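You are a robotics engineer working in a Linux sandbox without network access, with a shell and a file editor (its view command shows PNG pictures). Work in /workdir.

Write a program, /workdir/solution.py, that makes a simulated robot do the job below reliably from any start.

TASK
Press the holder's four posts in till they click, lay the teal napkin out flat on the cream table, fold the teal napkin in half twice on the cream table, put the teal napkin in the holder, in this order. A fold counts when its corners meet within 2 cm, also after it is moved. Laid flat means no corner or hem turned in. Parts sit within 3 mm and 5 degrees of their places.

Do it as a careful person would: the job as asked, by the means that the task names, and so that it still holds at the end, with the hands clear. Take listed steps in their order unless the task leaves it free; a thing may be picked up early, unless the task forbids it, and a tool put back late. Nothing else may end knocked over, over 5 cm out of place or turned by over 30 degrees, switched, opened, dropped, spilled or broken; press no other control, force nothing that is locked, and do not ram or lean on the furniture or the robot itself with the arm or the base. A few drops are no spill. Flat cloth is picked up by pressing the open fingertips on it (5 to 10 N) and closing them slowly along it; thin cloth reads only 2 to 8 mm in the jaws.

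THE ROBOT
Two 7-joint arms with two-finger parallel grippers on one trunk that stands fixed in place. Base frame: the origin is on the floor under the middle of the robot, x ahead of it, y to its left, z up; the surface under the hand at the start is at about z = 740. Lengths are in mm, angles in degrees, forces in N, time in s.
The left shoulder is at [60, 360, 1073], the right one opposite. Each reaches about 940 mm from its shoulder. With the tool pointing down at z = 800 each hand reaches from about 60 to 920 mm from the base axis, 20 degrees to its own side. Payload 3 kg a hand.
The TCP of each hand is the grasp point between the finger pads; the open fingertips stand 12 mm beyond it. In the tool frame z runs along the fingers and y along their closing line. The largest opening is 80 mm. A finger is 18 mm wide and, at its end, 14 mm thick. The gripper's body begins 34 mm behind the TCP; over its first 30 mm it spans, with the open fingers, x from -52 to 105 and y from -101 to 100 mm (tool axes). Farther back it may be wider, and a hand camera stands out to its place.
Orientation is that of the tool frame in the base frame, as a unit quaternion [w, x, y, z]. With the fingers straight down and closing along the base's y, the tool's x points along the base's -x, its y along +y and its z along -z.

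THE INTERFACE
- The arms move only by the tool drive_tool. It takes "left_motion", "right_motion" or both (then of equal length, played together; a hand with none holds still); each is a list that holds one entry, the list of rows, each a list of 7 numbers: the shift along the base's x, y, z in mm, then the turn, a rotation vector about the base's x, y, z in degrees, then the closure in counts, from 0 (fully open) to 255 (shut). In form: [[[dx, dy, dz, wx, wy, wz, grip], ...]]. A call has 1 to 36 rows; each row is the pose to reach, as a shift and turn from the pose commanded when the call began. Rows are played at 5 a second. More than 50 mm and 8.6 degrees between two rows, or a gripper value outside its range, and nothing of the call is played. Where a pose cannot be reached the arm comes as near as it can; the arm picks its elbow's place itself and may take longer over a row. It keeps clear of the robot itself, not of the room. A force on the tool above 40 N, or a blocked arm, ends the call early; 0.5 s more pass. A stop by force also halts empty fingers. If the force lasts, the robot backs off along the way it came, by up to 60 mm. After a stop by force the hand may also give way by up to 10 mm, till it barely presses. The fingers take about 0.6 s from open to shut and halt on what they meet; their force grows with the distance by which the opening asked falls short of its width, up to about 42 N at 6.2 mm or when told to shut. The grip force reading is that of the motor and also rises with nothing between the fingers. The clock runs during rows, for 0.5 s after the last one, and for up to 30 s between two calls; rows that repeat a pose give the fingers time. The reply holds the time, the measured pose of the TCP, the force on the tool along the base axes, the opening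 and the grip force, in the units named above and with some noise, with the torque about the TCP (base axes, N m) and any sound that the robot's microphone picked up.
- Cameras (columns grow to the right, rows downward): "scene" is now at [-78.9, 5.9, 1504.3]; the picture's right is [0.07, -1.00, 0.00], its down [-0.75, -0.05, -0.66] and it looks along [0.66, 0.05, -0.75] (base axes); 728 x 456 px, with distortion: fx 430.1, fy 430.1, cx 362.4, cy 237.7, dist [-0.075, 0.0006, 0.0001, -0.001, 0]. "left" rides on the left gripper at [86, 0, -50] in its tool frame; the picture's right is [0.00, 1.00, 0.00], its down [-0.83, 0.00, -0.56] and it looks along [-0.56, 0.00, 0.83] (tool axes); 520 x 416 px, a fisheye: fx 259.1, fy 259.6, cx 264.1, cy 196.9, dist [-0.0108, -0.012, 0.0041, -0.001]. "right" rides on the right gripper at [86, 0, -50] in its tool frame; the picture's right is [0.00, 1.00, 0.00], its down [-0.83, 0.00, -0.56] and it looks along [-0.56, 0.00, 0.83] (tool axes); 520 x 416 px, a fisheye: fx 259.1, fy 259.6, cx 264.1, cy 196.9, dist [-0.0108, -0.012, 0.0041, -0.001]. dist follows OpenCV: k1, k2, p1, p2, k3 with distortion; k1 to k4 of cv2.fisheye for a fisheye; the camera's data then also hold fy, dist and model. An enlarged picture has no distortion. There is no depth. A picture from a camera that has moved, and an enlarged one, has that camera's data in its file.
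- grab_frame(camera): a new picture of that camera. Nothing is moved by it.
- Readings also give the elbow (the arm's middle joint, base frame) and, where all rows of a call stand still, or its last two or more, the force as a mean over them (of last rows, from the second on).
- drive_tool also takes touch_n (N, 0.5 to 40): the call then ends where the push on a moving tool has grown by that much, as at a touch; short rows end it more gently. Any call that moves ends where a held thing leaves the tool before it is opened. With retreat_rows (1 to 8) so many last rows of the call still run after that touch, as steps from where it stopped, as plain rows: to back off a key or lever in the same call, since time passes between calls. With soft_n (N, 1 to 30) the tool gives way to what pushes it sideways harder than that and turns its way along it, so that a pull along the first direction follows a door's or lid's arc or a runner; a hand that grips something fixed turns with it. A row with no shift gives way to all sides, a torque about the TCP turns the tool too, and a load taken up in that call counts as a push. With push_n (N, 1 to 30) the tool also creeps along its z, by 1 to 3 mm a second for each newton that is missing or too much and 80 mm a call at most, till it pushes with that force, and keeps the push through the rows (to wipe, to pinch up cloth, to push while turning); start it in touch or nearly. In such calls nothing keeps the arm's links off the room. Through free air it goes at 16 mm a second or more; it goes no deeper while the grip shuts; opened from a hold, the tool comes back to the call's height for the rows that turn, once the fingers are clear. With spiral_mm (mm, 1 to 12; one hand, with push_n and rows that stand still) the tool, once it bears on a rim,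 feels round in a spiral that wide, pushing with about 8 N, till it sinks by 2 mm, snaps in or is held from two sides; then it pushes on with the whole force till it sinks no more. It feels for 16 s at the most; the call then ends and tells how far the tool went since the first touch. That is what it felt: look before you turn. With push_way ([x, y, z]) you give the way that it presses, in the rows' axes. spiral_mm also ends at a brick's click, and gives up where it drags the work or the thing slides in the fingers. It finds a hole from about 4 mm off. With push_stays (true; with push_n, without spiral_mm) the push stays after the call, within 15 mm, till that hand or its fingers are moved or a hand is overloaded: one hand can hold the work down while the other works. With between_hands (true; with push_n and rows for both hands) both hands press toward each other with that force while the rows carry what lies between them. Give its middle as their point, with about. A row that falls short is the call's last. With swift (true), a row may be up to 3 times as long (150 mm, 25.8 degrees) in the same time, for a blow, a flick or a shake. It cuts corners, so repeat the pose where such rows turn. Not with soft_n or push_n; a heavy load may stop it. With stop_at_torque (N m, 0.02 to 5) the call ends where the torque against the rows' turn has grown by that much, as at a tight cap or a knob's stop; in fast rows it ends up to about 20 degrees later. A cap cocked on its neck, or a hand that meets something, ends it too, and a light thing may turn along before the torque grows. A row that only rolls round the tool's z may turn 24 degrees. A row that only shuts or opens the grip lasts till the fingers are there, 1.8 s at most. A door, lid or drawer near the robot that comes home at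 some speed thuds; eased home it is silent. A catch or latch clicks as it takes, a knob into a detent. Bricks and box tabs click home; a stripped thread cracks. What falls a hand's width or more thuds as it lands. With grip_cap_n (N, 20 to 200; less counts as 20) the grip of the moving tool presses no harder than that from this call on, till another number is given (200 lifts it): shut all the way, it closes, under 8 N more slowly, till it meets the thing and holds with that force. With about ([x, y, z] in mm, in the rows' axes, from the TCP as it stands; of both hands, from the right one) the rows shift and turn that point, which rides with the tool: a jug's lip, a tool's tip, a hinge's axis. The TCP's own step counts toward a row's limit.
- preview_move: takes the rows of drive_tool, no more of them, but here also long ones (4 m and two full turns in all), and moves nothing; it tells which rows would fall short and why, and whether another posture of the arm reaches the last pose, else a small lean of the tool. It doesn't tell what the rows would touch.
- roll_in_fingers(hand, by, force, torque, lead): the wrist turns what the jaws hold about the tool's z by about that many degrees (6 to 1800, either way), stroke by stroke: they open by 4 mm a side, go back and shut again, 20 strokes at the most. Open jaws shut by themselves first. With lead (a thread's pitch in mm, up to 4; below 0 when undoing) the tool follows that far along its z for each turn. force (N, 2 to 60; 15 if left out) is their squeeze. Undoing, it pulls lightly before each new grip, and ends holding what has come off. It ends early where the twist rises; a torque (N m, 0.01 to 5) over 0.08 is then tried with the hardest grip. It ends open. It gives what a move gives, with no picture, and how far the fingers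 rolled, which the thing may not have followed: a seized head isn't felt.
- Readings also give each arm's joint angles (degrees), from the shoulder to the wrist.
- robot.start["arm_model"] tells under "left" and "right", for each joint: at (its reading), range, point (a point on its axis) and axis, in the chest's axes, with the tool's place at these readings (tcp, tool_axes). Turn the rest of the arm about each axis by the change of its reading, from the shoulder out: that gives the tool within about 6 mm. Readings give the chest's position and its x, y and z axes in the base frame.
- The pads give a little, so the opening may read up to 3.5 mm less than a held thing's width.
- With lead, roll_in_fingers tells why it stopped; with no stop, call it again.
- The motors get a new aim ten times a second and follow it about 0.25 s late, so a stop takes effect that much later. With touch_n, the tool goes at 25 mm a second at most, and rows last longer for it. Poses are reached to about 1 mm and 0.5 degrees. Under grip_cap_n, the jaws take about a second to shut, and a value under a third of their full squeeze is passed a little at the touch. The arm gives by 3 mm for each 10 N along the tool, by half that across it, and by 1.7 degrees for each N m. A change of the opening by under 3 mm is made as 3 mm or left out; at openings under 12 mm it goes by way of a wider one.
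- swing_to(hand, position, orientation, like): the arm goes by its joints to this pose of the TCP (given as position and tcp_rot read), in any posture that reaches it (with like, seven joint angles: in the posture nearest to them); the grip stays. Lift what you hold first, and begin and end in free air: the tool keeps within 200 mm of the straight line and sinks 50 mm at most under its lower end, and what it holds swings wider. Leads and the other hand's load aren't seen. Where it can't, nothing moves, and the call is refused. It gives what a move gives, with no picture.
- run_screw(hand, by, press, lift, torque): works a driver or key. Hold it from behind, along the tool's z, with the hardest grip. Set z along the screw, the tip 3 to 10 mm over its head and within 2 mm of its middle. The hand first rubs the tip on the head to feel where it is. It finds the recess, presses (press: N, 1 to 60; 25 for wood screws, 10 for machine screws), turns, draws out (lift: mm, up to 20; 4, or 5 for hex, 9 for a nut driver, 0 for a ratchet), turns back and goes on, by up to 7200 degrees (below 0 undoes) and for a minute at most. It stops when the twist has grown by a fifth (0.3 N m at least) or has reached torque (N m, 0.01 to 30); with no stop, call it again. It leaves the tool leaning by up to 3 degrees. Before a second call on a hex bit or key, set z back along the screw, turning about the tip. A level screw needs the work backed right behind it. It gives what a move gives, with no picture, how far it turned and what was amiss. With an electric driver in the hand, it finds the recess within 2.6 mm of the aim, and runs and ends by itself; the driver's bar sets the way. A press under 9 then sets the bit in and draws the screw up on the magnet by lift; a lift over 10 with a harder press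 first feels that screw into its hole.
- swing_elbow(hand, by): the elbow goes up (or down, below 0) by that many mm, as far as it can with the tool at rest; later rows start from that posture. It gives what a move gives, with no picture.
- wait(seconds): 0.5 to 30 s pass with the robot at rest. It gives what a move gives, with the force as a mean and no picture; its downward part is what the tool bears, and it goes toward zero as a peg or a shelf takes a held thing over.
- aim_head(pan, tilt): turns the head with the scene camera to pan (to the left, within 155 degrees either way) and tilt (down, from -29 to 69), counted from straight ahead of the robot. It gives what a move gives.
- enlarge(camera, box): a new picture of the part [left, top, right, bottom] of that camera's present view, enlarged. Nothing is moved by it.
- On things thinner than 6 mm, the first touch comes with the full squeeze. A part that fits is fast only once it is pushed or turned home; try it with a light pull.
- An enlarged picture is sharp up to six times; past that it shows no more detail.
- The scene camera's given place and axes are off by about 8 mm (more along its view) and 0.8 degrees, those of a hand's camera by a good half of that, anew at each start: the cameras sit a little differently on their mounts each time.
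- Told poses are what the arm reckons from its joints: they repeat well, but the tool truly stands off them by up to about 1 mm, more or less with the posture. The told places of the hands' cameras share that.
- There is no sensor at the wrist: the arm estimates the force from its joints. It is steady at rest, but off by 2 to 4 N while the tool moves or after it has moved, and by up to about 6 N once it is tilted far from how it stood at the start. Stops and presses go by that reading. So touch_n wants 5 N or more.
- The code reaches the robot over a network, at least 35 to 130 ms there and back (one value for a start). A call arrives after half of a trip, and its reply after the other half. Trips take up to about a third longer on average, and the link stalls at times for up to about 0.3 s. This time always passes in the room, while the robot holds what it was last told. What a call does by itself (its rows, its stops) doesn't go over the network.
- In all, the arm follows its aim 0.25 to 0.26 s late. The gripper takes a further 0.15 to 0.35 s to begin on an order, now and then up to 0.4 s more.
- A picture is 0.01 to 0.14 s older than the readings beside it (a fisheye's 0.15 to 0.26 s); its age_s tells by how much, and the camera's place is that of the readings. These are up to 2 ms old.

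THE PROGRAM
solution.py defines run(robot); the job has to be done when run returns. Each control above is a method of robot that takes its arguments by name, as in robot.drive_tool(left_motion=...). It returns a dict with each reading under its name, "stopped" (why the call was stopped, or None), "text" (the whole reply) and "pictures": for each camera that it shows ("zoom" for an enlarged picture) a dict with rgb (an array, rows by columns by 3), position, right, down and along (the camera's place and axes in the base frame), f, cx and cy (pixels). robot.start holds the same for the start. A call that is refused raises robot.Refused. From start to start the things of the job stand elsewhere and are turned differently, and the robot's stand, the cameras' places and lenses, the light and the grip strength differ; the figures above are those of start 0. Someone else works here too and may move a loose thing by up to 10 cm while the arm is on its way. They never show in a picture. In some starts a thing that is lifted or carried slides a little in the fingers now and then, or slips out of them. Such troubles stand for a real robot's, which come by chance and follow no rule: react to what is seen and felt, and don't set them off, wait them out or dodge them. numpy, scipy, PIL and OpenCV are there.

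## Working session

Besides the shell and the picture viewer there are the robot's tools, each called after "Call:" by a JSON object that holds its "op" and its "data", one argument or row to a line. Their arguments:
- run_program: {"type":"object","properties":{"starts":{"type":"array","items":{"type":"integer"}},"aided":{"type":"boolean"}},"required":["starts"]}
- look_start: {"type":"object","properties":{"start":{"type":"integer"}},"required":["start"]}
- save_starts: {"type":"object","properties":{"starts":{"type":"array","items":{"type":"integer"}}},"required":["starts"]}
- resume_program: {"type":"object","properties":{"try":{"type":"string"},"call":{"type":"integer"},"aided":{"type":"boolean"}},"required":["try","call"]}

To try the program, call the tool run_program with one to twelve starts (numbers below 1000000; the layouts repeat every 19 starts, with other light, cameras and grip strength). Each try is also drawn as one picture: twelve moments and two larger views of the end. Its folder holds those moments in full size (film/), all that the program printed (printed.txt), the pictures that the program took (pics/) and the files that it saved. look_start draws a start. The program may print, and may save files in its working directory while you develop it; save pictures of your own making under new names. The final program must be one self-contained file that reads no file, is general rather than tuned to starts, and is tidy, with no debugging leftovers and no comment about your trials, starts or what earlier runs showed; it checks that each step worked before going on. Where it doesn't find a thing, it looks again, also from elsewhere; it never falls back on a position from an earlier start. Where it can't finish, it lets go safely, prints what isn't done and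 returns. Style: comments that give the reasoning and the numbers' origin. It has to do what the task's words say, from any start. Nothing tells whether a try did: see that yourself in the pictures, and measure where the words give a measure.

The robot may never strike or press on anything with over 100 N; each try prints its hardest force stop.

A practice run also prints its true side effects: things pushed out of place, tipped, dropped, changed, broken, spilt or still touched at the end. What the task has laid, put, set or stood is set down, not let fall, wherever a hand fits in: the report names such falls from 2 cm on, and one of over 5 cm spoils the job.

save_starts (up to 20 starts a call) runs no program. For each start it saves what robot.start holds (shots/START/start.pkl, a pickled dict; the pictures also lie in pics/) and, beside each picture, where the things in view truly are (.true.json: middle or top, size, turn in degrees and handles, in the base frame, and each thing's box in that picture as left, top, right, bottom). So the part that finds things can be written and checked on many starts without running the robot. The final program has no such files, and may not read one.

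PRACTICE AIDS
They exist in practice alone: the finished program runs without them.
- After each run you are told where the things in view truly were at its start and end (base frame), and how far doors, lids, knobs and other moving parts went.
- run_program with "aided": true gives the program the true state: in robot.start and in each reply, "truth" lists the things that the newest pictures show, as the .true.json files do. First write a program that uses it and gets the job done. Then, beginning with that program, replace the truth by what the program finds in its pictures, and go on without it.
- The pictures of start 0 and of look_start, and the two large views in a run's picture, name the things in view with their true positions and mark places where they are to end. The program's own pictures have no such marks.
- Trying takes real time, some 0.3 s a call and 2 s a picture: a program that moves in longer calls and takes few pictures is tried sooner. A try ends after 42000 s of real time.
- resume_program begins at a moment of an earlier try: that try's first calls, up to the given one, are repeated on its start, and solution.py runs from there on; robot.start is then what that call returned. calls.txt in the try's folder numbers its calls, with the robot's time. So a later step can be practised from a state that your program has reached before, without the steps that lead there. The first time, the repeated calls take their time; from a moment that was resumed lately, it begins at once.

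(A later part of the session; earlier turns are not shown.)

```bash
cd /workdir && cat src/e_shape.py src/h_main.py src/zdev.py src/build.py
```

```text
# ---- Making out the napkin ----

NAPKIN = 372.0      # its side; pale lines part it into four by four cells
CELL = 84.0         # the teal of a cell
LINE = 9.0          # the pale line on two sides of each cell; so two hems have a pale border and two have none


class Tip:
    """A point of the outline: its place, the way out from it, its opening angle, and how far round it lies."""

    def __init__(self, place, out, opening, along):
        self.place, self.out, self.opening, self.along = place, out, opening, along
        self.true = False   # whether it is one of the napkin's own corners
        self.blunt = False  # whether a close look has shown it to be turned in
    def __repr__(self): return f"{'C' if self.true else 't'}{self.place.astype(int)}"  # DEV


def teal_in(view, cream, grid):
    """Which points of a grid the view shows as teal: over about half of the napkin's own tint."""
    tint = view.sample(grid, tints(view, cream))[..., 0] * seen(view, grid)
    return tint < (min(-0.15, 0.45 * np.median(tint[tint < -0.15])) if np.any(tint < -0.15) else -0.15)


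class Outline:
    """The napkin as one view shows it, taken to lie at one height."""

    def __init__(self, view, cream, table, level=TABLE_Z + 2):
        chart = self.chart = Chart(table, np.array([360.0, 510.0]), 1.5)
        self.view, self.cream, self.level = view, cream, level
        self.teal = teal_in(view, cream, chart.grid(level)) & chart.mask(placed(rectangle(*TABLE_SIZE), table))
        # Closing by 14 mm bridges the pale lines.
        size = 2 * round(7 / chart.step) + 1
        whole = cv2.morphologyEx(self.teal.astype(np.uint8), cv2.MORPH_CLOSE,
                                 cv2.getStructuringElement(cv2.MORPH_ELLIPSE, (size, size)))
        contours = cv2.findContours(whole, cv2.RETR_EXTERNAL, cv2.CHAIN_APPROX_NONE)[0]
        contour = max(contours, key=cv2.contourArea, default=np.zeros((1, 1, 2), np.int32))
        self.area = cv2.contourArea(contour) * chart.step ** 2
        self.found = self.area > CELL ** 2
        if self.found:
            points = ndimage.gaussian_filter1d(chart.places(contour[:, 0]), 1.0, axis=0, mode="wrap")
            way = np.r_[0, np.cumsum(np.linalg.norm(np.roll(points, -1, 0) - points, axis=1))]
            marks = np.arange(0, way[-1], 2.0)
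            self.points = np.transpose([np.interp(marks, way[:-1], column, period=way[-1]) for column in points.T])
            self.mask, self.girth = chart.mask(self.points), way[-1]
            self.middle = chart.places(np.argwhere(self.mask).mean(0)[::-1])
            self.tips = self.find_tips()
            self.mark_corners()
            middle, sides, angle = cv2.minAreaRect(self.points.astype(np.float32))
            self.box = np.array([*middle, wrap(angle + 90 * (sides[0] < sides[1]), 180)])    # along its length
            self.length, self.width = max(sides), min(sides)
            self.fill = self.area / np.prod(sides)

    def find_tips(self):
        """The outline's points, judged over 40 mm to each side."""
        back, ahead = np.roll(self.points, 20, 0) - self.points, np.roll(self.points, -20, 0) - self.points
        back, ahead = (v / np.linalg.norm(v, axis=1, keepdims=True) for v in (back, ahead))
        turn = np.degrees(np.arctan2(ahead[:, 0] * back[:, 1] - ahead[:, 1] * back[:, 0], np.sum(ahead * back, 1)))
        opening = (turn * np.sign(cv2.contourArea(self.points.astype(np.float32), True))) % 360
        sharp = (opening == ndimage.minimum_filter1d(opening, 25, mode="wrap")) & (opening < 150)
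        return [Tip(self.points[i], unit(-back[i] - ahead[i]), opening[i], 2.0 * i) for i in np.flatnonzero(sharp)]

    def mark_corners(self):
        """A true corner is the tip of a whole cell; a fold cuts its cells short."""
        labels = ndimage.label(ndimage.binary_erosion(self.teal & self.mask))[0]
        # Each patch as a share of a cell; the erosion takes 0.07 off it.
        shares = np.r_[0, np.bincount(labels.ravel())[1:]] * (self.chart.step / CELL) ** 2
        self.shares, self.cells = ndimage.maximum_filter((shares * (shares < 1.15))[labels], 9), -np.sort(-np.r_[shares, np.zeros(16)])
        for label in np.flatnonzero((shares > 0.55) & (shares < 1.25)):
            cell = self.chart.places(np.argwhere(labels == label)[:, ::-1]).astype(np.float32)
            box = cv2.minAreaRect(cell)
            fill = len(cell) * self.chart.step ** 2 / np.prod(box[1])
            if fill < 0.72 or min(box[1]) < 0.7 * CELL or max(box[1]) > 1.2 * CELL:
                continue
            for tip in self.tips:
                for vertex in cv2.boxPoints(box):
                    out = unit(vertex - box[0])
                    if dist(vertex, tip.place) < 17 and tip.opening < 120 and out @ tip.out > 0.9:
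                        tip.true, tip.out = True, out

    def wholeness(self, a, b):
        """The least share of a cell along the side from a to b: about 0.9 where that is a hem lying flat."""
        inward = unit(left_of(b - a))
        places = np.linspace(a, b, 9)[1::2] + 45 * np.sign(inward @ (self.middle - a)) * inward
        return ndimage.map_coordinates(self.shares, self.chart.cells(places).T[::-1], order=0).min()

    def corners(self):
        """The tips that lie outermost along the four diagonals of its box, each with that diagonal."""
        ways = [heading(self.box[2] + turn) for turn in (45, 135, 225, 315)]
        return [(max(self.tips, key=lambda tip: tip.place @ out), out) for out in ways]

    def depth(self, place):
        """How far inside the outline a place lies."""
        return cv2.pointPolygonTest(self.points.astype(np.float32), (float(place[0]), float(place[1])), True)

    def side(self, angle):
        """The way out from the box's side that faces nearest to that angle, and how far out that side lies."""
        turn = 90 * round((angle - self.box[2]) / 90)
        return heading(self.box[2] + turn), (self.width if turn % 180 else self.length) / 2

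    def shift_to(self, view, cream, place):
        """How far a closer view puts the cloth round that place from here, and how well the two then agree."""
        patch, wide = Chart(place, 90.0, 1.5), Chart(place, 111.0, 1.5)
        grid = patch.grid(self.level)
        close = (teal_in(view, cream, grid) - 0.5) * seen(view, grid)
        cells = self.chart.cells(wide.grid(0)).astype(np.float32)
        own = cv2.remap(self.teal.astype(np.float32), cells[..., 0], cells[..., 1], cv2.INTER_LINEAR) - 0.5
        _, best, _, cell = cv2.minMaxLoc(cv2.matchTemplate(own, close.astype(np.float32), cv2.TM_CCORR))
        return patch.origin - wide.places(cell), best / max(np.sum(close ** 2), 1.0)


def cloth_in(view, cream, grid):
    """Which points of a grid, in steps of 0.5 mm, show the napkin with its pale border."""
    teal = teal_in(view, cream, grid)
    tint, gap = view.sample(grid, tints(view, cream))[..., 0], ndimage.distance_transform_edt(~teal) * 0.5
    table = ((gap > 14) & (gap < 26) & seen(view, grid)).astype(np.float32)
    # The border is bluer than the table beside it by 0.06 and more; in a shadow both are redder.
    beside = cv2.GaussianBlur(tint * table, (0, 0), 24) / np.maximum(cv2.GaussianBlur(table, (0, 0), 24), 1e-3)
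    return ndimage.binary_opening(teal | (tint < beside - 0.04) & (gap < 12) & seen(view, grid), iterations=3)


def level_grid(origin, ahead, across, rows, columns):
    """Points on a lying cloth, in steps of 0.5 mm over those two ranges."""
    grid = origin + np.arange(*rows, 0.5)[:, None, None] * ahead + np.arange(*columns, 0.5)[:, None] * across
    return np.dstack([grid, np.full(grid.shape[:2], TABLE_Z + 2)])


def find_tip(view, cream, place, out):
    """The cloth's outermost point near a place, and its width 14 mm behind that; or None."""
    grid = level_grid(place, out, left_of(out), (-70, 70), (-70, 70))
    cloth = cloth_in(view, cream, grid)
    end = max(np.flatnonzero(cloth.sum(1) > 2), default=0)
    if not 28 <= end < len(cloth) - 1 or not cloth[end - 6].any():
        return None
    return grid[end - 6][cloth[end - 6]].mean(0)[:2] + 3 * out, cloth[end - 28].sum() * 0.5


def edge_points(cloth, visible, lines):
    """(line, first point with cloth) for those lines of a grid on which bare table is seen before it."""
    lines = lines[lines < len(cloth)]
    first = cloth[lines].argmax(1)
    return np.c_[lines, first][(first > 20) & visible[lines, first - 20]]


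def find_edge(view, cream, guess, inward):
    """How far inward of a guess the cloth's edge lies; or None."""
    grid = level_grid(guess, left_of(inward), inward, (-35, 35), (-45, 45))
    points = edge_points(cloth_in(view, cream, grid), seen(view, grid), np.arange(0, len(grid), 4))
    return np.median(points[:, 1]) / 2 - 45 if len(points) > 12 else None


def find_corner(view, cream, guess, ahead, across, reach, length=110.0):
    """Where a hem meets a side within `reach` of a guess, and the way that hem runs; or None.

    The cloth lies `ahead` of the hem and `across` from the side. So much of the hem's length is used.
    """
    grid = level_grid(guess, ahead, across, (-reach - 25, reach + 70), (-reach - 25, reach + length))
    cloth, visible = cloth_in(view, cream, grid), seen(view, grid)
    hem = edge_points(cloth.T, visible.T, int(2 * (2 * reach + 25)) + np.arange(0, 120, 4))
    if len(hem) < 8:
        return None
    side = edge_points(cloth, visible, int(np.median(hem[:, 1])) + np.arange(24, 100, 4))
    if len(side) < 8:
        return None
    column = np.median(side[:, 1])
    hem = edge_points(cloth.T, visible.T, int(column) + np.arange(20, int(2 * length), 4))
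    if len(hem) < 20:
        return None
    slope = stats.theilslopes(hem[:, 1], hem[:, 0])[0]
    row = np.median(hem[:, 1] - slope * (hem[:, 0] - column))
    column += slope * (np.median(side[:, 0]) - row)
    return grid[0, 0, :2] + (row * ahead + column * across) / 2, unit(across + slope * ahead)
# ---- The job ----

def run(robot):
    room = Room(robot)
    left_to_do = ["posts pressed in", "napkin laid flat, folded twice and put in the holder"]
    try:
        if not (room.survey() or room.survey()):
            raise Trouble("the holder's holes could not be made out")
        Posts(room).run()
        left_to_do.pop(0)
        log("posts done", room.rig.now["time_s"])  # DEV
        Napkin(room).run()
        left_to_do.pop(0)
    except Trouble as trouble:
        print(f"Not done: {'; '.join(left_to_do)} ({trouble}).")
    if room.home is not None:
        room.slide_holder(room.home)
    room.park()
    Napkin(room).see("end", HOLDER_Z + 6)  # DEV
SAVED=[]
def nap(rig):
    t=rig.now.get('truth') or []; t=t['things'] if isinstance(t,dict) else t
    return next((x for x in t if x['name']=='teal napkin'),None)
def corners(rig):
    n=nap(rig); return None if n is None else np.array(n['own_corners'])
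def keep(room,tag,v,camera='scene'):
    SAVED.append(dict(tag=tag,camera=camera,picture=dict(v.picture,rgb=cv2.imencode('.jpg',v.rgb,[cv2.IMWRITE_JPEG_QUALITY,95,cv2.IMWRITE_JPEG_SAMPLING_FACTOR,cv2.IMWRITE_JPEG_SAMPLING_FACTOR_444])[1]),t=room.rig.now['time_s'],mount=room.rig.mount[camera],cream=room.cream[camera],truth=nap(room.rig),table=room.table,holder=room.holder,block=room.block))
def dump_state(room):
    pickle.dump(dict(mount=room.rig.mount,cream=room.cream,table=room.table,holder=room.holder,block=room.block,home=room.home,lane=room.lane,seated=room.seated),open('state.pkl','wb'))
def restore(room):
    import base64
    s=pickle.loads(base64.b64decode(STATE)); room.rig.mount.update(s.pop('mount')); room.__dict__.update(s); dump_state(room)
def told(rig):
    n=nap(rig)
    if n is None: return ''
    C=np.array(n['own_corners']); d=lambda i,j: round(dist(C[i],C[j]))
    return f"| open {n['lies_open']} top {n['top_z']:.0f} hems {d(0,1)} {d(1,2)} {d(2,3)} {d(3,0)} diag {d(0,2)} {d(1,3)} z {C[:,2].astype(int)}"
def centring(rig,poses,ahead,offset):
    C=corners(rig)
    if C is None: return ''
    C=C[:,:2]; s=C@ahead; lo,hi=C[s<s.mean()],C[s>=s.mean()]; a=left_of(ahead); out=[]
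    for h,p in poses.items():
        f=lambda S: np.interp(p.p[:2]@a,*zip(*sorted((c@a,c@ahead) for c in S))) if np.ptp(S@a)>100 else (S@ahead).mean()
        out.append(round(float(p.p[:2]@ahead-(f(lo)+f(hi))/2),1))
    return out,'border ok' if (C[0]-C.mean(0))@offset>0 else 'BORDER WRONG'
HOLDERS=np.array([[604, -82], [653, -169], [452, -187], [489, -148], [570, -197], [602, -277], [557, -118], [490, -12], [662, -166], [627, -216], [660, -147], [669, -214], [530, -87], [694, -195], [519, -75], [468, -175], [546, -122], [789, -148], [729, -228]])
def K(room): return int(np.argmin(np.linalg.norm(HOLDERS-room.home[:2],axis=1)))
def corner_truth(rig,view,place):
    C=corners(rig)
    if C is None: return ''
    k=int(np.argmin(np.linalg.norm(C[:,:2]-place,axis=1))); out=unit(C[k,:2]-C[:,:2].mean(0))
    return f"c{k} out {(C[k,:2]-place)@out:.0f} z {C[k,2]-740:.0f}"
def near_truth(rig,place,ahead,across):
    C=corners(rig)
    if C is None: return ''
    return [(k,round((c[:2]-place)@ahead),round((c[:2]-place)@across)) for k,c in enumerate(C) if dist(c[:2],place)<45 and c[2]<770]
def probe(H,tag):
    rig=H.rig
    if 'truth' not in rig.now: return
    for h in H.pinches: keep(H.room,tag,rig.look(h),h)
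    C=corners(rig)
    if C is None: return
    hold=Hold(H.poses()); F=np.array([at(heading(hold.angle),0),at(heading(hold.angle+90),0),UP]); h=next(iter(H.pinches))
    log('  @'+tag,round(hold.gap),[rig.width(h) for h in H.pinches],[(F@(c-rig.pose(h).p)).round().astype(int).tolist() for c in C])
def gaps(rig,tag,ahead):
    rig.look('scene'); C=corners(rig)
    if C is None: return
    F=np.array([at(ahead,0),at(left_of(ahead),0),UP]); base=C[np.argmin(C[:,2])]
    log('  #'+tag,'max',round(max(dist(a,b) for a in C for b in C)),[(F@(c-base)).round().astype(int).tolist() for c in C])
def top_view(n,outline,tag):
    room=n.room; h='right'; yaw=bearing(h,outline.box[:2])
    room.travel(h,Pose(at(outline.box[:2]-10*heading(yaw),1000),yaw,-12*heading(yaw)) if dist(outline.box[:2],SHOULDER[h][:2])<650 else Pose(at(outline.box[:2]-20*heading(yaw),1000),yaw),rest=1)
    keep(room,'top_'+tag,room.look(h),h); room.park()
import sys,glob,re
# usage: build.py main_file [final]
parts=sorted(glob.glob('/workdir/src/[a-y]_*.py'))+[f'/workdir/src/{sys.argv[1]}']
final='final' in sys.argv
if not final: parts.insert(-1,'/workdir/src/zdev.py')
out=[]
for p in parts:
    t=open(p).read()
    if final:
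        t=re.sub(r'(?ms)^[ ]*# DEV<\n.*?^[ ]*# DEV>\n','',t)
        t=''.join(l for l in t.splitlines(True) if '# DEV' not in l)
    out.append(t.strip('\n')+'\n')
if not final:
    cap=[a[4:] for a in sys.argv if a.startswith('cap=')] or ['1e9']
    out.append('''_run=run
def run(robot):
    global CAP; CAP=%s
    try: _run(robot)
    except SystemError: log('CAP')
    finally: pickle.dump(SAVED,open('seen.pkl','wb'))
'''%cap[0])
st=[a[6:] for a in sys.argv if a.startswith('state=')]
if st:
    import base64; out.append('STATE=%r\n'%base64.b64encode(open(f'/workdir/runs/{st[0]}/state.pkl','rb').read()))
src='\n\n'.join(out)
src=re.sub(r'\n{4,}','\n\n\n',src)
compile(src,'solution.py','exec')
open('/workdir/solution.py','w').write(src)
print(len(src.splitlines()),'lines')
```

```bash
cd /workdir && cat src/c_room.py
```

```text
# ---- The work place ----

PARK = {"left": Pose([430.0, 380.0, 1250.0]), "right": Pose([430.0, -330.0, 1250.0])}  # out of the head's view
PARK_JOINTS = (0, -33, 0, 124, 0, 89, 0)
HEAD_AIMS = ((8, 44), (20, 52), (-8, 52), (8, 36))     # the first takes in the whole table
TRAVEL_Z = 890.0    # a carried post's foot then clears the other posts and the crumpled napkin (about 830)
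POST_JAWS = 32.0    # leaves 9 mm a side round a post
HOLDER_GRIP_Z = 792.0   # the TCP at a seated post: the hand's body is then 13 mm over the others
# The hand's body with its camera, and the wrist above it (tool axes), from the robot's description.
HAND_BODY = np.array([[x, y, z] for x, y in ((-40, -101), (-52, 0), (-40, 101), (40, 101), (110, 25), (110, -25), (40, -101))
                      for z in (-34, -100)] + [[-55, 0, -200], [55, 0, -200], [0, 55, -200], [0, -55, -200]], float)
HAND_BOXES = [((-40, -101, -100), (40, 101, -34)), ((-52, -30, -100), (110, 30, -34))]    # the same as two boxes


class Room:
    """What is known of the table and the rigid things on it, and safe ways round them."""

    def __init__(self, robot):
        self.rig = Rig(robot)
        self.cream = {}
        self.table = self.holder = self.block = None
        self.seated = set()     # the holder's holes that have their posts
        self.in_block = []      # the block's seats that may hold a post
        self.lane = 0.0         # the y along which the napkin is worked
        self.home = None        # where the holder stood before it was slid anywhere

    # -- moving --

    def wall_gap(self, pose):
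        """How far the hand stays inside the table's edges at the walls, and 5 mm off the counter on its right."""
        own = own_places(pose.p + HAND_BODY @ pose.rot.T, self.table)
        return min(*(np.array(TABLE_SIZE) / 2 - own.max(0)), TABLE_SIZE[1] / 2 + COUNTER_GAP - 5 + own[:, 1].min())

    def leeway(self, pose, jaws):
        """How far hand and fingers stay from the standing posts and from the holder's and the block's rims.

        These all rise from the table, so where a pose is clear, the way straight down to it is clear too.
        """
        posts = [*placed(HOLES, self.holder)[list(self.seated)], *placed(SEATS, self.block)[list(set(self.in_block))]]
        balls = [(*post, z, BALL_RADIUS) for post in posts
                 for z in np.linspace(HOLDER_Z, POST_FOOT_Z + POST_LENGTH - BALL_RADIUS, 7)]
        # The rims count from 4 mm under their tops, so that fingers may stand on those.
        boxes = placed(rectangle(HOLDER_SIDE, HOLDER_SIDE), self.holder), placed(rectangle(*BLOCK_SIZE), self.block)
        rims = np.vstack([np.linspace(box, np.roll(box, 1, 0), 30).reshape(-1, 2) for box in boxes])
        balls = np.vstack(balls + [np.c_[rims, np.tile([HOLDER_Z - 4, 0.0], (len(rims), 1))]])
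        own = (balls[:, :3] - pose.p) @ pose.rot
        span = np.array([FINGER[0] / 2, jaws / 2 + FINGER[1] + 1])
        return min(np.min(np.linalg.norm(own - np.clip(own, low, high), axis=1) - balls[:, 3])
                   for low, high in HAND_BOXES + [(at(-span, -34), at(span, TIP))])

    def clear(self, hand, pose, jaws):
        """Whether a hand may stand there: within reach, its body off walls and table, and 3 mm off the rigid things."""
        return (reaches(hand, pose) and self.wall_gap(pose) > 0 and min(pose.p[2] + HAND_BODY @ pose.rot[2]) > TABLE_Z + 12
                and (pose.p[2] > TRAVEL_Z or self.leeway(pose, jaws) > 3))

    def pose_at(self, hand, p, prefer=None, turns=range(-180, 181, 5), tilts=(0,), spare=0.0):
        """A pose at p that reach and walls allow, turned and tilted as little as may be; or None."""
        prefer = bearing(hand, p) if prefer is None else prefer
        for tilt in tilts:
            poses = [tilted(p, prefer + turn, tilt) for turn in turns]
            poses = [pose for pose in poses if reaches(hand, pose, spare) and self.wall_gap(pose) > -10]
            if poses:
                return min(poses, key=lambda pose: abs(pose.yaw - prefer) - 4 * min(self.wall_gap(pose), 10))
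        return None

    def travel(self, hand, goal, height=TRAVEL_Z, **options):
        """Up, across and down to a pose. False if the hand was stopped or fell short."""
        start = self.rig.pose(hand)
        way = [goal]
        if goal.p[2] < height:
            way.insert(0, goal.at_height(height))
        if start.p[2] < height - 3:
            way.insert(0, start.at_height(height))
        if dist(start.p[:2], goal.p[:2]) < 25 and abs(start.yaw - goal.yaw) < 10:
            way = [goal]
        reply = self.rig.follow({hand: way}, **options)
        self.mind_elbow(hand)
        return not reply["stopped"] and dist(self.rig.pose(hand).p, goal.p) < 8

    def mind_elbow(self, hand):
        """Untwists the left arm when its elbow, some 70 mm thick, strays toward the wall."""
        if hand == "left" and self.rig.now["left_elbow"][1] > self.table[1] + TABLE_SIZE[1] / 2 - 115:
            self.untwist(0.0)

    def untwist(self, inward):
        """Swivels the left elbow to so many degrees inward of its arm's upright plane."""
        pose, joints = self.rig.pose("left"), list(self.rig.now["left_joint angles"])
        joints[0], joints[2] = -bearing("left", pose.p) - inward, inward
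        j = self.rig.now["left_joint angles"][2]  # DEV
        self.rig.swing("left", pose, joints)
        log("      untwist", j, self.rig.now["left_joint angles"][2])  # DEV

    def park(self, hands=HANDS):
        """Takes the hands out of the head's view; by the joints, which also resets the elbows."""
        away = {h: self.rig.pose(h) for h in hands if dist(self.rig.pose(h).p, PARK[h].p) > 10}
        # Such a swing may sink by 50 mm.
        low = {h: pose.at_height(TRAVEL_Z + 55) for h, pose in away.items() if pose.p[2] < TRAVEL_Z + 50}
        if low:
            self.rig.go(low)
        for hand in away:
            self.rig.swing(hand, PARK[hand], PARK_JOINTS)

    def settle(self, hand, goal):
        """Takes out the millimetre or two by which a long move ends off its goal."""
        for _ in range(3):
            if dist(self.rig.pose(hand).p, goal.p) > 0.5:
                self.rig.go({hand: goal}, rest=1)

    # -- looking --

    def look_from(self, aim):
        """The head's view with that pan and tilt."""
        if dist(self.rig.now["head pan, tilt"], aim) > 1:
            self.rig.note(self.rig.robot.aim_head(pan=aim[0], tilt=aim[1]))
        return self.look("scene")

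    def look_closely(self, outline):
        """An enlarged view from the head of that outline on the table."""
        return self.rig.enlarge(self.look("scene"), [at(p, TABLE_Z) for p in outline])

    def look(self, camera):
        view = self.rig.look(camera)
        if camera not in self.cream:
            # Before the table is found: the part ahead of the robot that any table it works at covers.
            area = (placed(rectangle(450, 750), (675, 75, 0)) if self.table is None
                    else placed(rectangle(*TABLE_SIZE), self.table))
            self.cream[camera] = cream_of(view, area)
        return view

    def find_things(self):
        """Table, holder and block from the head's camera, turning the head if one is missing."""
        for aim in HEAD_AIMS:
            view, cream = self.look_from(aim), self.cream["scene"]
            table = find_table(view, cream)
            holder = None if table is None else find_holder(view, cream, table)
            block = None if holder is None else find_block(view, cream, table, holder)
            if block is not None:
                self.table, self.holder, self.block = table, holder, block
                return view
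        raise Trouble("the table, the holder or the posts' block was not found")

    def survey(self):
        """Finds the things, and the cameras' mount errors from the holder's holes seen from several sides."""
        self.park()
        scene = self.find_things()
        sightings = []

        def sight(camera, view):
            holder = find_holder(view, self.cream[camera], self.table)
            if holder is not None:
                holder[2] = self.holder[2] + wrap(holder[2] - self.holder[2], 90)
                if dist(holder[:2], self.holder[:2]) < 60:
                    sightings.extend((camera, view.picture, k, view.project(at(place, HOLDER_Z)))
                                     for k, place in holes_in(view, holder).items())

        sight("scene", self.rig.enlarge(scene, [at(p, HOLDER_Z) for p in placed(rectangle(400, 400), self.holder)]))
        for hand in HANDS:
            away = heading(bearing(hand, self.holder))
            short = max(0.0, dist(self.holder[:2], SHOULDER[hand][:2]) - 720)
            spot = self.holder[:2] - away * short
            spot[1] = max(spot[1], self.table[1] - TABLE_SIZE[1] / 2 + 150)
            for turn, z in ((40, 950), (-35, 1000), (-115, 1000)):
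                self.travel(hand, Pose(at(spot, z), angle_of(away) + turn * SIDE[hand], away * min(short / 8, 15)), rest=1)
                sight(hand, self.look(hand))
            self.park([hand])
        if min(sum(s[0] == camera for s in sightings) for camera in self.rig.mount) < 3:
            return False
        mounts, holder = fit_mounts(sightings, self.holder)
        self.rig.mount.update(mounts)
        self.find_things()
        if dist(holder[:2], self.holder[:2]) < 8:
            self.holder = holder
        return True

    def refind_holder(self, post=None):
        """The holder's pose anew from the head. Its holes keep their numbers, or go by a post's (number, place)."""
        self.park()
        for aim, loaded in itertools.product(HEAD_AIMS, (False, True)):
            holder = find_holder(self.look_from(aim), self.cream["scene"], self.table, loaded)
            if holder is not None:
                angle = self.holder[2]
                if post and min(dist(hole, post[1]) for hole in placed(HOLES, holder)) < 15:
                    angle += wrap(angle_of(post[1] - holder[:2]) - angle_of(HOLES[post[0]]) - angle)
                self.holder = np.r_[holder[:2], angle + wrap(holder[2] - angle, 90)]
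                return
        raise Trouble("the holder is no longer to be seen")

    def refind_block(self):
        """The block's pose anew from the head, unless the closer look before still agrees with that."""
        self.park()
        block = find_block(self.look_from(HEAD_AIMS[0]), self.cream["scene"], self.table, self.holder)
        if block is not None and dist(block[:2], self.block[:2]) > 18:
            self.block = np.r_[block[:2], self.block[2] + wrap(block[2] - self.block[2], 180)]

    def grip_post(self, hand, pose, foot_z):
        """Shuts the jaws on the upright post near that pose, after a last look; False if it isn't there."""
        self.travel(hand, pose.at_height(foot_z + POST_LENGTH + 47), opening=POST_JAWS, rest=1)
        place, score = find_upright_post(self.look(hand), self.cream[hand], pose.p, foot_z, 16.0)
        if score < POST_SEEN:
            return False
        pose = Pose(at(place, pose.p[2]), pose.yaw, pose.lean)
        above = pose.at_height(foot_z + POST_LENGTH + TIP + 6)
        self.rig.go({hand: above})
        self.settle(hand, above)
        self.rig.go({hand: pose}, touch_n=8)
        if self.rig.pose(hand).p[2] < above.p[2] - 15:     # past the post's top, so it is between the fingers
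            self.settle(hand, pose)
            self.rig.set_jaws([hand], 0.0, rows=2)
        log("  grip", hand, pose, "w", self.rig.width(hand), "t", self.rig.now["time_s"])  # DEV
        if not self.holds_post(hand):
            self.let_go_post(hand)
        return self.holds_post(hand)

    def holds_post(self, hand):
        return abs(self.rig.width(hand) - 2 * POST_RADIUS) < 3.0

    def let_go_post(self, hand):
        self.rig.set_jaws([hand], POST_JAWS, rows=3)
        self.rig.go({hand: self.rig.pose(hand).at_height(TRAVEL_Z)}, speed=150)

    def slide_holder(self, goal, near=10.0, square=5.0):
        """Slides the holder by a seated post to within `near` mm and `square` degrees of a pose."""
        self.refind_holder()
        for _ in range(6 if len(self.seated) > 1 else 2):     # by one post it can hardly be turned
            self.home = self.holder if self.home is None else self.home
            log("  slide: holder", self.holder, "goal", goal, devtruth(self.rig, "napkin holder"), "t", self.rig.now["time_s"])  # DEV
            if dist(self.holder[:2], goal[:2]) < near and abs(self.holder[2] - goal[2]) < square:
                return True
            move = next(filter(None, (self.holder_move(hand, self.holder + part * (goal - self.holder))
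                                      for part in (1.0, 0.5) for hand in HANDS[::-1])), None)
            if move is None:
                return False
            (hand, k, start, end), post = move, None
            if self.grip_post(hand, start, POST_FOOT_Z):
                self.rig.go({hand: end}, speed=60)
                log("    slid", start, end, self.rig.force(hand), self.rig.now[hand + "_ft_torque"])  # DEV
                post = (k, self.rig.pose(hand).p[:2]) if self.holds_post(hand) else None
                self.let_go_post(hand)
            self.refind_holder(post)
        return False

    def holder_move(self, hand, goal):
        """(hand, a post's number, pose at that post, pose at its goal), or None.

        A round post turns in the jaws under about 0.25 N m, so the one is taken about which the
        table's friction has the least moment: in line with the shift, or off it to suit the turn.
        """
        shift, turn = goal[:2] - self.holder[:2], goal[2] - self.holder[2]
        spin = 103.0 ** 2 * math.radians(turn)      # friction acts 103 mm from such a square's middle on average

        def moment(k):
            arms = [placed(HOLES[k], pose) - pose[:2] for pose in (self.holder, goal)]
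            return max(abs(spin - left_of(arm) @ shift) for arm in arms)

        for k in sorted(self.seated, key=moment):
            here, there = (at(placed(HOLES[k], pose), HOLDER_GRIP_Z) for pose in (self.holder, goal))
            for swing in sorted(range(-100, 101, 10), key=abs):
                yaw = bearing(hand, here) + swing - turn / 2
                ends = Pose(here, yaw), Pose(there, yaw + turn)
                if all(reaches(hand, pose, 5.0) and self.wall_gap(pose) > 5 for pose in ends):
                    return (hand, k, *ends)
        return None

    def sight_block(self):
        """Takes the block's exact pose from close by, True if it could; if it has been moved, the head finds it again."""
        for _ in range(3):
            spot = at(self.block, 915.0)
            spot[1] = min(spot[1], self.table[1] + TABLE_SIZE[1] / 2 - 115)
            spot[:2] = within_reach("left", spot, 750.0)
            along = wrap(self.block[2], 180)
            pose = self.pose_at("left", spot, along, tilts=(0, -15))
            if pose is not None and self.travel("left", pose, rest=1):
                view, cream = self.look("left"), self.cream["left"]
                rough = find_block(view, cream, self.table, self.holder)
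                if rough is not None:
                    rough[2] = self.block[2] + wrap(rough[2] - self.block[2], 180)
                    exact = refine_block(view, cream, rough)
                    near = dist(rough[:2], self.block[:2]) < 40
                    self.block = rough if exact is None else exact
                    if exact is not None and near:
                        return True
                    continue
            self.refind_block()
        return False

    def level_at(self, p):
        """The height of what lies under a place: the holder's top or the table's."""
        outline = placed(rectangle(HOLDER_SIDE, HOLDER_SIDE), self.holder).astype(np.float32)
        return HOLDER_Z if cv2.pointPolygonTest(outline, (float(p[0]), float(p[1])), False) > 0 else TABLE_Z

    def bare_table(self):
        """A chart, and its cells of table that bear neither the block nor the napkin."""
        chart, view = Chart(self.table, np.array([360.0, 510.0]), 5.0), self.look("scene")
        teal = view.sample(chart.grid(TABLE_Z + 1), tints(view, self.cream["scene"]))[..., 0] < -0.15
        return chart, (chart.mask(placed(rectangle(*TABLE_SIZE), self.table)) & ~(teal & seen(view, chart.grid(TABLE_Z)))
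                       & ~chart.mask(placed(rectangle(*BLOCK_SIZE), self.block)))

    def open_spot(self, radius):
        """A place that both hands reach, with bare table for up to that radius round it."""
        chart, bare = self.bare_table()
        bare &= ~chart.mask(placed(rectangle(HOLDER_SIDE, HOLDER_SIDE), self.holder))
        space, places = ndimage.distance_transform_edt(bare) * chart.step, chart.grid(0)[..., :2]
        for hand in HANDS:
            span = np.linalg.norm(places - SHOULDER[hand][:2], axis=-1)
            space[(span > 740) | (span < 430)] = 0
        score = np.minimum(space, radius) - 0.02 * np.linalg.norm(places - self.holder[:2], axis=-1)
        return places[np.unravel_index(score.argmax(), score.shape)]


def within_reach(hand, p, radius):
    """The level place nearest to p that lies within that radius of the hand's shoulder."""
    out = np.asarray(p[:2]) - SHOULDER[hand][:2]
    return SHOULDER[hand][:2] + unit(out) * min(np.linalg.norm(out), radius)
```

```bash
cd /workdir && cat src/b_vision.py
```

```text
# ---- The things, as measured on them ----
TABLE_SIZE = (690.0, 990.0)
COUNTER_GAP = 20.0      # walls touch the table's left and far edges; a higher counter stands so far off the right one
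HOLDER_SIDE, HOLDER_Z = 270.0, 758.0
HOLES = 121.0 * np.array([[1, 0], [0, 1], [-1, 0], [0, -1]])   # one in the middle of each side
HOLE_RADIUS = 7.3
BLOCK_SIZE, BLOCK_Z = (200.0, 40.0), 758.0
SEATS = np.array([[-75.0, 0], [-25, 0], [25, 0], [75, 0]])     # the posts' places in the block
POST_RADIUS, POST_LENGTH, POST_FOOT_Z = 7.0, 69.0, 744.0       # block and holder take 14 mm of it
BALL_RADIUS = 7.6                                              # a post ends in a ball at its top
POST_SEEN = 0.35                                               # posts score 0.5 to 0.8, bare table under 0.2
# The cameras' mount errors by the description: degrees, then mm, most along the view.
MOUNT_SPREAD = {camera: share * np.array([0.8, 0.8, 0.8, 8.0, 8.0, 20.0])
                for camera, share in (("scene", 1.0), ("left", 0.6), ("right", 0.6))}


# ---- Finding the rigid things ----

def tints(view, cream=np.zeros(3), blur=0.7):
    """Log red/green, log green/blue and log brightness, each less the table's own value.

    Ratios hardly change in shadow, and taking the table as zero removes a camera's
    colour cast. In the first, teal is under -0.3, beech near 0.17, the holder near 0.35.
    """
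    logs = np.log(cv2.GaussianBlur(view.rgb.astype(np.float32), (0, 0), blur) + 4.0)
    out = np.dstack([logs[..., 0] - logs[..., 1], logs[..., 1] - logs[..., 2], logs[..., 1]])
    return (out - cream).astype(np.float32)


def seen(view, points, margin=4):
    """Which points fall into the picture; a hand camera's own fingers and dark rim are left out."""
    uv = view.project(points)
    inside = np.all((uv > margin) & (uv < view.size - margin), axis=-1)
    if view.picture.get("model") == "fisheye":
        xy = (uv - view.middle) / view.focal
        # The fingertips begin 0.25 rad under the axis; the lens is dark beyond 1.05 rad.
        inside &= (xy[..., 1] < 0.24) & (np.linalg.norm(xy, axis=-1) < 1.0)
    return inside


def cream_of(view, area):
    """The table's tints in this camera: it fills most of that area, so the median is its own."""
    chart = Chart(np.mean(area, 0), 500.0, 8.0)
    grid = chart.grid(TABLE_Z)
    return np.median(view.sample(grid, tints(view))[chart.mask(area) & seen(view, grid)], axis=0)


def best_rectangle(chart, score, size, angles, rim=0.0):
    """The pose at which a rectangle covers the most score, and its mean score there.

    With a rim, the score in a band that wide round it counts against it.
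    """
    best = (-np.inf, None)
    half = math.ceil((math.hypot(*size) / 2 + 1.5 * rim) / chart.step) * chart.step
    stencil = Chart((0, 0), half, chart.step)
    for angle in angles:
        inner = stencil.mask(placed(rectangle(*size), (0, 0, angle)))
        band = stencil.mask(placed(rectangle(size[0] + 2 * rim, size[1] + 2 * rim), (0, 0, angle))) & ~inner
        kernel = inner / inner.sum() - band / max(band.sum(), 1)
        fit = cv2.filter2D(score.astype(np.float32), -1, kernel.astype(np.float32), borderType=cv2.BORDER_CONSTANT)
        _, value, _, cell = cv2.minMaxLoc(fit)
        if value > best[0]:
            best = (value, np.array([*chart.places(cell), angle]))
    return best[1], best[0]


def find_table(view, cream):
    chart = Chart((680.0, 50.0), np.array([560.0, 680.0]), 4.0)
    t = view.sample(chart.grid(TABLE_Z), tints(view, cream, 1.2))
    # The walls are yellower by 0.3, the counter is bluer by 0.12, the table's front is darker.
    top = (np.abs(t[..., 0]) < 0.06) & (t[..., 1] > -0.075) & (t[..., 1] < 0.12) & (t[..., 2] > -0.3)
    pose, share = best_rectangle(chart, top, TABLE_SIZE, np.arange(-8.0, 8.1, 1.0))
    return pose if share > 0.5 else None


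def box_edges(view, feature, pose, size, top_z, reach, light=None):
    """Points (place, side) of a flat box's outline, where the feature falls off outward."""
    corners = placed(rectangle(*size), pose)
    steps = np.arange(-reach, reach + 0.01, 0.25)
    found = []
    for side in range(4):
        a, b = corners[side], corners[(side + 1) % 4]
        out = -left_of(unit(b - a))
        # Where the camera sees the side face, the outline is that face's lower edge. A dark face runs
        # into its shadow there, so with `light` given the step from the top to the face is taken.
        slant = (view.eye[:2] - a) @ out / (view.eye[2] - top_z)
        image, z = (light, top_z) if light is not None and slant > 0.2 else (feature, TABLE_Z if slant > 0 else top_z)
        count = int(dist(a, b) / 4)
        feet = a + np.linspace(0.08, 0.92, count)[:, None] * (b - a)
        lines = feet[:, None] + steps[:, None] * out
        lines = np.dstack([lines, np.full(lines.shape[:2], z)])
        fall = -ndimage.gaussian_filter1d(view.sample(lines, image), 3.0, order=1, mode="nearest")
        fall = ndimage.uniform_filter1d(fall, 3, axis=0)
        for row, i in enumerate(fall.argmax(1)):
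            if 0 < i < len(steps) - 1 and fall[row, i] > 0.012 and seen(view, lines[row, i]):
                found.append((lines[row, i, :2], side))
    return found


def fit_box(view, feature, pose, size, top_z, reaches, slack, light=None):
    """A flat box's pose from its outline, and how many points of each side lie within `slack` of it."""
    for reach in reaches:
        edges = box_edges(view, feature, pose, size, top_z, reach, light)
        if len(edges) < 30:
            return pose, np.zeros(4, int)
        points, sides = np.array([e[0] for e in edges]), np.array([e[1] for e in edges])
        halves = np.where(sides % 2 == 0, size[1], size[0]) / 2

        def misfit(q):
            outward = np.array([heading(q[2] - 90 + 90 * s) for s in range(4)])[sides]
            return np.sum((points - q[:2]) * outward, axis=1) - halves

        pose = optimize.least_squares(misfit, pose, loss="soft_l1", f_scale=slack / 2).x
        fit = optimize.least_squares(misfit, pose, loss="cauchy", f_scale=slack / 2)
        pose = fit.x
    return pose, np.bincount(sides[np.abs(fit.fun) < slack], minlength=4)


def find_holder(view, cream, table, loaded=False):
    """The holder's pose, or None. Glare gives parts of it the table's tint, so its outline decides.

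    With `loaded`, the napkin may cover half of it.
    """
    chart = Chart(table, np.array([370.0, 520.0]), 3.0)
    grid = chart.grid(HOLDER_Z - 5)
    t = tints(view, cream)
    wood = np.clip(np.minimum(t[..., 0] / 0.2, 0.2 - t[..., 2] / 0.4), 0, 1) + loaded * 0.5 * (t[..., 0] < -0.15)
    score = view.sample(grid, wood.astype(np.float32)) * (seen(view, grid) & chart.mask(placed(rectangle(*TABLE_SIZE), table)))
    pose, share = best_rectangle(chart, score, (HOLDER_SIDE,) * 2, np.arange(-45.0, 45.0, 2.0), 20.0)
    if share < 0.3:
        return None
    outline = np.clip((t[..., 0] - 0.6 * t[..., 2]) / 0.5, 0, 1) * (t[..., 0] > -0.1)
    pose, counts = fit_box(view, outline, pose, (HOLDER_SIDE,) * 2, HOLDER_Z, (28.0, 12.0, 8.0), 4.0, t[..., 2])
    log("   holder", pose, round(share, 2), counts)  # DEV
    return pose if min(counts[0] + counts[2], counts[1] + counts[3]) >= 20 else None


def find_hole(view, guess, reach):
    """The middle of the dark hole within `reach` of a guess, or None."""
    if not seen(view, at(guess, HOLDER_Z), 12):
        return None
    chart = Chart(guess, reach + 15.0, 0.5)
    light = np.log(view.sample(chart.grid(HOLDER_Z)).astype(np.float32).mean(2) + 6.0)
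    radius = np.hypot(*(np.indices((51, 51)) - 25)) * chart.step
    disc, ring = radius < HOLE_RADIUS - 1, (radius > HOLE_RADIUS + 1.5) & (radius < 12.5)
    contrast = cv2.filter2D(light, -1, (ring / ring.sum() - disc / disc.sum()).astype(np.float32))
    contrast[np.linalg.norm(chart.grid(0)[..., :2] - guess[:2], axis=-1) > reach] = 0
    _, value, _, cell = cv2.minMaxLoc(contrast)
    if value < 0.25:
        return None
    # The rim is where it gets lighter outward; a circle through it is not misled by a shiny bottom.
    spokes = np.array([heading(a) for a in range(0, 360, 12)])
    steps = np.arange(3.0, 11.6, 0.25)
    rays = chart.places(cell) + spokes[:, None] * steps[:, None]
    profile = view.sample(np.dstack([rays, np.full(rays.shape[:2], HOLDER_Z)]), view.rgb.astype(np.float32)).mean(2)
    rim = rays[np.arange(len(spokes)), ndimage.gaussian_filter1d(profile, 3.0, order=1, mode="nearest").argmax(1)]
    fit = optimize.least_squares(lambda c: np.linalg.norm(rim - c[:2], axis=1) - c[2],
                                 [*chart.places(cell), HOLE_RADIUS], loss="cauchy", f_scale=0.4)
    return fit.x[:2] if abs(fit.x[2] - HOLE_RADIUS) < 1.3 and np.median(np.abs(fit.fun)) < 0.7 else None


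def holes_in(view, holder):
    """{number: place} of the holes that this view shows; nothing unless three or more form the holder's pattern."""
    found = {k: find_hole(view, guess, 15.0) for k, guess in enumerate(placed(HOLES, holder))}
    found = {k: place for k, place in found.items() if place is not None}
    if len(found) < 3:
        return {}
    # As complex numbers the places are shift + turn * pattern; a camera's error changes the scale a little.
    pattern = np.c_[np.ones(len(found)), HOLES[list(found)] @ [1, 1j]]
    places = np.array(list(found.values())) @ [1, 1j]
    misfit = pattern @ np.linalg.lstsq(pattern, places, rcond=None)[0] - places
    return found if np.abs(misfit).max() < 2.5 else {}


def fit_mounts(sightings, holder):
    """The cameras' mount errors and the holder's pose from (camera, picture, hole, pixel) sightings."""
    cameras = sorted({s[0] for s in sightings})

    def misfit(x):
        holes = placed(HOLES, x[:3])
        errors = {c: x[3 + 6 * i:9 + 6 * i] for i, c in enumerate(cameras)}
        # The told poses are good to about 0.7 mm, which weighs the holes against the spreads.
        out = [(View(picture, errors[c]).on_level(pixel, HOLDER_Z)[0] - holes[k]) / 0.7
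               for c, picture, k, pixel in sightings]
        return np.concatenate(out + [errors[c] / MOUNT_SPREAD[c] for c in cameras])

    fit = optimize.least_squares(misfit, np.r_[holder, np.zeros(6 * len(cameras))], loss="soft_l1", f_scale=2.0)
    log("   mounts", {c: fit.x[3 + 6 * i:9 + 6 * i] for i, c in enumerate(cameras)}, "rms", round(0.7 * np.sqrt(np.mean(fit.fun[:2 * len(sightings)] ** 2)), 2), "n", len(sightings), "holder", fit.x[:3])  # DEV
    return {c: fit.x[3 + 6 * i:9 + 6 * i] for i, c in enumerate(cameras)}, fit.x[:3]


def post_contrast(view, colours, feet, axes, sunk=0.0):
    """How well posts with these feet and axes (n by 3) fit the picture, `sunk` deep in a hole.

    One score each for the two sides, the ball and the foot: beech inside, another colour outside.
    """
    def units(v):
        return v / np.linalg.norm(v, axis=-1, keepdims=True)

    sight = units(feet + POST_LENGTH / 2 * axes - view.eye)
    across = units(np.cross(axes, sight))
    over = np.cross(sight, across)
    rim = np.cross(axes, across) * np.where(np.sum(axes * sight, 1, keepdims=True) < 0, 1, -1)
    arc = np.array([heading(a) for a in np.linspace(20, 160, 10)])
    # Each mark: its place along the axis, across it, over it and on the foot's rim; its way out across and over.
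    marks = np.array([(t, side * POST_RADIUS, 0, 0, side, 0) for side in (-1, 1) for t in np.linspace(sunk + 2, 52, 10)]
                     + [(POST_LENGTH - BALL_RADIUS, BALL_RADIUS * c, BALL_RADIUS * s, 0, c, s) for c, s in arc]
                     + [(sunk, POST_RADIUS * c, 0, POST_RADIUS * s, 0.5 * c, -1) for c, s in arc])
    places = feet[:, None] + marks[:, :4] @ np.stack([axes, across, over, rim], 1)
    outward = units(marks[:, 4:] @ np.stack([across, over], 1))
    inside, outside = (view.sample(places + s * outward, colours) for s in (-1.2, 1.2))
    step = np.linalg.norm((inside - outside) * [3, 3, 1], axis=-1)
    step = step / (step + 0.5) * np.clip(inside[..., 0] / 0.1, 0, 1) * seen(view, places)
    return step.reshape(-1, 4, 10).mean(2)


def find_upright_post(view, cream, guess, foot_z, reach):
    """The place of the upright post that fits best within `reach` of a guess, and its score."""
    colours, sunk = tints(view, cream), HOLDER_Z - foot_z if foot_z > TABLE_Z else 0.0
    place, best = np.asarray(guess[:2], float), []
    # The last word is the foot's: the camera's mount was measured at that distance, not at the ball's.
    for half, step, parts in ((reach, 1.0, [0, 1, 2, 3]), (3.0, 0.25, [0, 1, 3])):
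        feet = Chart(place, half, step).grid(foot_z).reshape(-1, 3)
        score = post_contrast(view, colours, feet, np.tile(UP, (len(feet), 1)), sunk)[:, parts].prod(1)
        place = feet[score.argmax(), :2]
        best.append(score.max() ** (1 / len(parts)))
    log("   post", place, "score", np.round(best, 2).tolist())  # DEV
    return place, best[0]


def yellowness(colours):
    """How much yellower than the table a colour is for its brightness: lit beech 0.15 to 0.25, all else under 0."""
    return colours[..., 1] + 0.55 * np.minimum(colours[..., 2], 0)


def find_lying_post(view, cream, guess, level):
    """The pose (middle, angle from foot to ball) of the post lying near a guessed one, and its score."""
    colours, pose = tints(view, cream), guess
    for half, step, turns in ((18.0, 1.5, range(-12, 13, 4)), (2.0, 0.5, range(-3, 4))):
        middles = Chart(pose, half, step).grid(level + POST_RADIUS).reshape(-1, 3)
        angles = [pose[2] + turn + flip for turn in turns for flip in (0, 180)]
        axes = [np.tile(at(heading(angle), 0), (len(middles), 1)) for angle in angles]
        score = np.array([post_contrast(view, colours, middles - POST_LENGTH / 2 * a, a).prod(1) for a in axes])
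        i, k = np.unravel_index(score.argmax(), score.shape)
        pose = np.r_[middles[k, :2], angles[i]]
    strip = placed(np.dstack(np.meshgrid(np.arange(-30, 30.1, 0.5), np.arange(-7, 7.1, 0.5))), pose)
    strip = view.sample(np.dstack([strip, np.full(strip.shape[:2], level + POST_RADIUS)]), colours)
    # The ball's end is the one with the neck, a crease 12 mm in from the end.
    crease = np.linalg.norm(ndimage.gaussian_filter(strip, (2, 2, 0), order=(0, 2, 0)).mean(0), axis=-1)
    if crease[9:27].max() > crease[-27:-9].max():
        pose[2] += 180
    log("   lying", pose, round(score.max() ** 0.25, 2), "crease", round(crease[9:27].max() * 1000, 1), round(crease[-27:-9].max() * 1000, 1), "yellow", round(float(np.median(yellowness(strip))), 2))  # DEV
    return pose, score.max() ** 0.25 * (np.median(yellowness(strip)) > 0.05)


def find_beech_bar(view, cream, table, known):
    """The pose of the post-sized patch of beech outside the known things (sets of points), or None."""
    chart = Chart(table, np.array([350.0, 520.0]), 2.0)
    grid = chart.grid(TABLE_Z + 12)

    def shade(points):
        points = view.eye + (points - view.eye) * (grid[0, 0, 2] - view.eye[2]) / (points[:, 2:] - view.eye[2])
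        return chart.mask(cv2.convexHull(points[:, :2].astype(np.float32))[:, 0])

    score = np.clip(yellowness(view.sample(grid, tints(view, cream))) / 0.1 - 0.3, 0, 1) * seen(view, grid)
    # The walls are coloured like beech, the counter is not; a post may lean on that.
    top = rectangle(TABLE_SIZE[0] - 14, TABLE_SIZE[1] - 14) - np.outer([1, 1, 0, 0], [0, 2 * COUNTER_GAP])
    score *= shade(np.c_[placed(top, table), np.full(4, TABLE_Z)])
    for points in known:
        score[ndimage.binary_dilation(shade(points), iterations=4)] = 0
    pose, share = best_rectangle(chart, score, (60.0, 12.0), np.arange(0.0, 180.0, 7.5), 12.0)
    log("   bar", pose, round(share, 2))  # DEV
    return pose if share > 0.3 else None


def beech_map(view, cream):
    """How like beech each pixel is, 0 to 1. Shadows on the table are tinted too, but darker for it."""
    t = tints(view, cream)
    return np.clip((t[..., 0] + 0.5 * t[..., 1] + 0.22 * np.minimum(t[..., 2], 0)) / 0.2, 0, 1) * (t[..., 0] < 0.42)


def find_block(view, cream, table, holder):
    chart = Chart(table, np.array([360.0, 510.0]), 2.5)
    grid = chart.grid(BLOCK_Z - 6)
    free = chart.mask(placed(rectangle(TABLE_SIZE[0] - 8, TABLE_SIZE[1] - 8), table)) & seen(view, grid)
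    free &= ~chart.mask(placed(rectangle(HOLDER_SIDE + 24, HOLDER_SIDE + 24), holder))
    score = view.sample(grid, beech_map(view, cream)) * free
    pose, share = best_rectangle(chart, score, BLOCK_SIZE, np.arange(-90.0, 90.0, 3.0), 14.0)
    return pose if share > 0.35 else None


def refine_block(view, cream, pose):
    """The block's pose from its outline in a close view, or None if the outline isn't there."""
    pose, counts = fit_box(view, beech_map(view, cream), pose, BLOCK_SIZE, BLOCK_Z, (12.0, 5.0, 3.0), 1.2)
    log("   block", pose, counts)  # DEV
    return pose if counts.sum() >= 35 and counts[1] + counts[3] >= 3 else None
```

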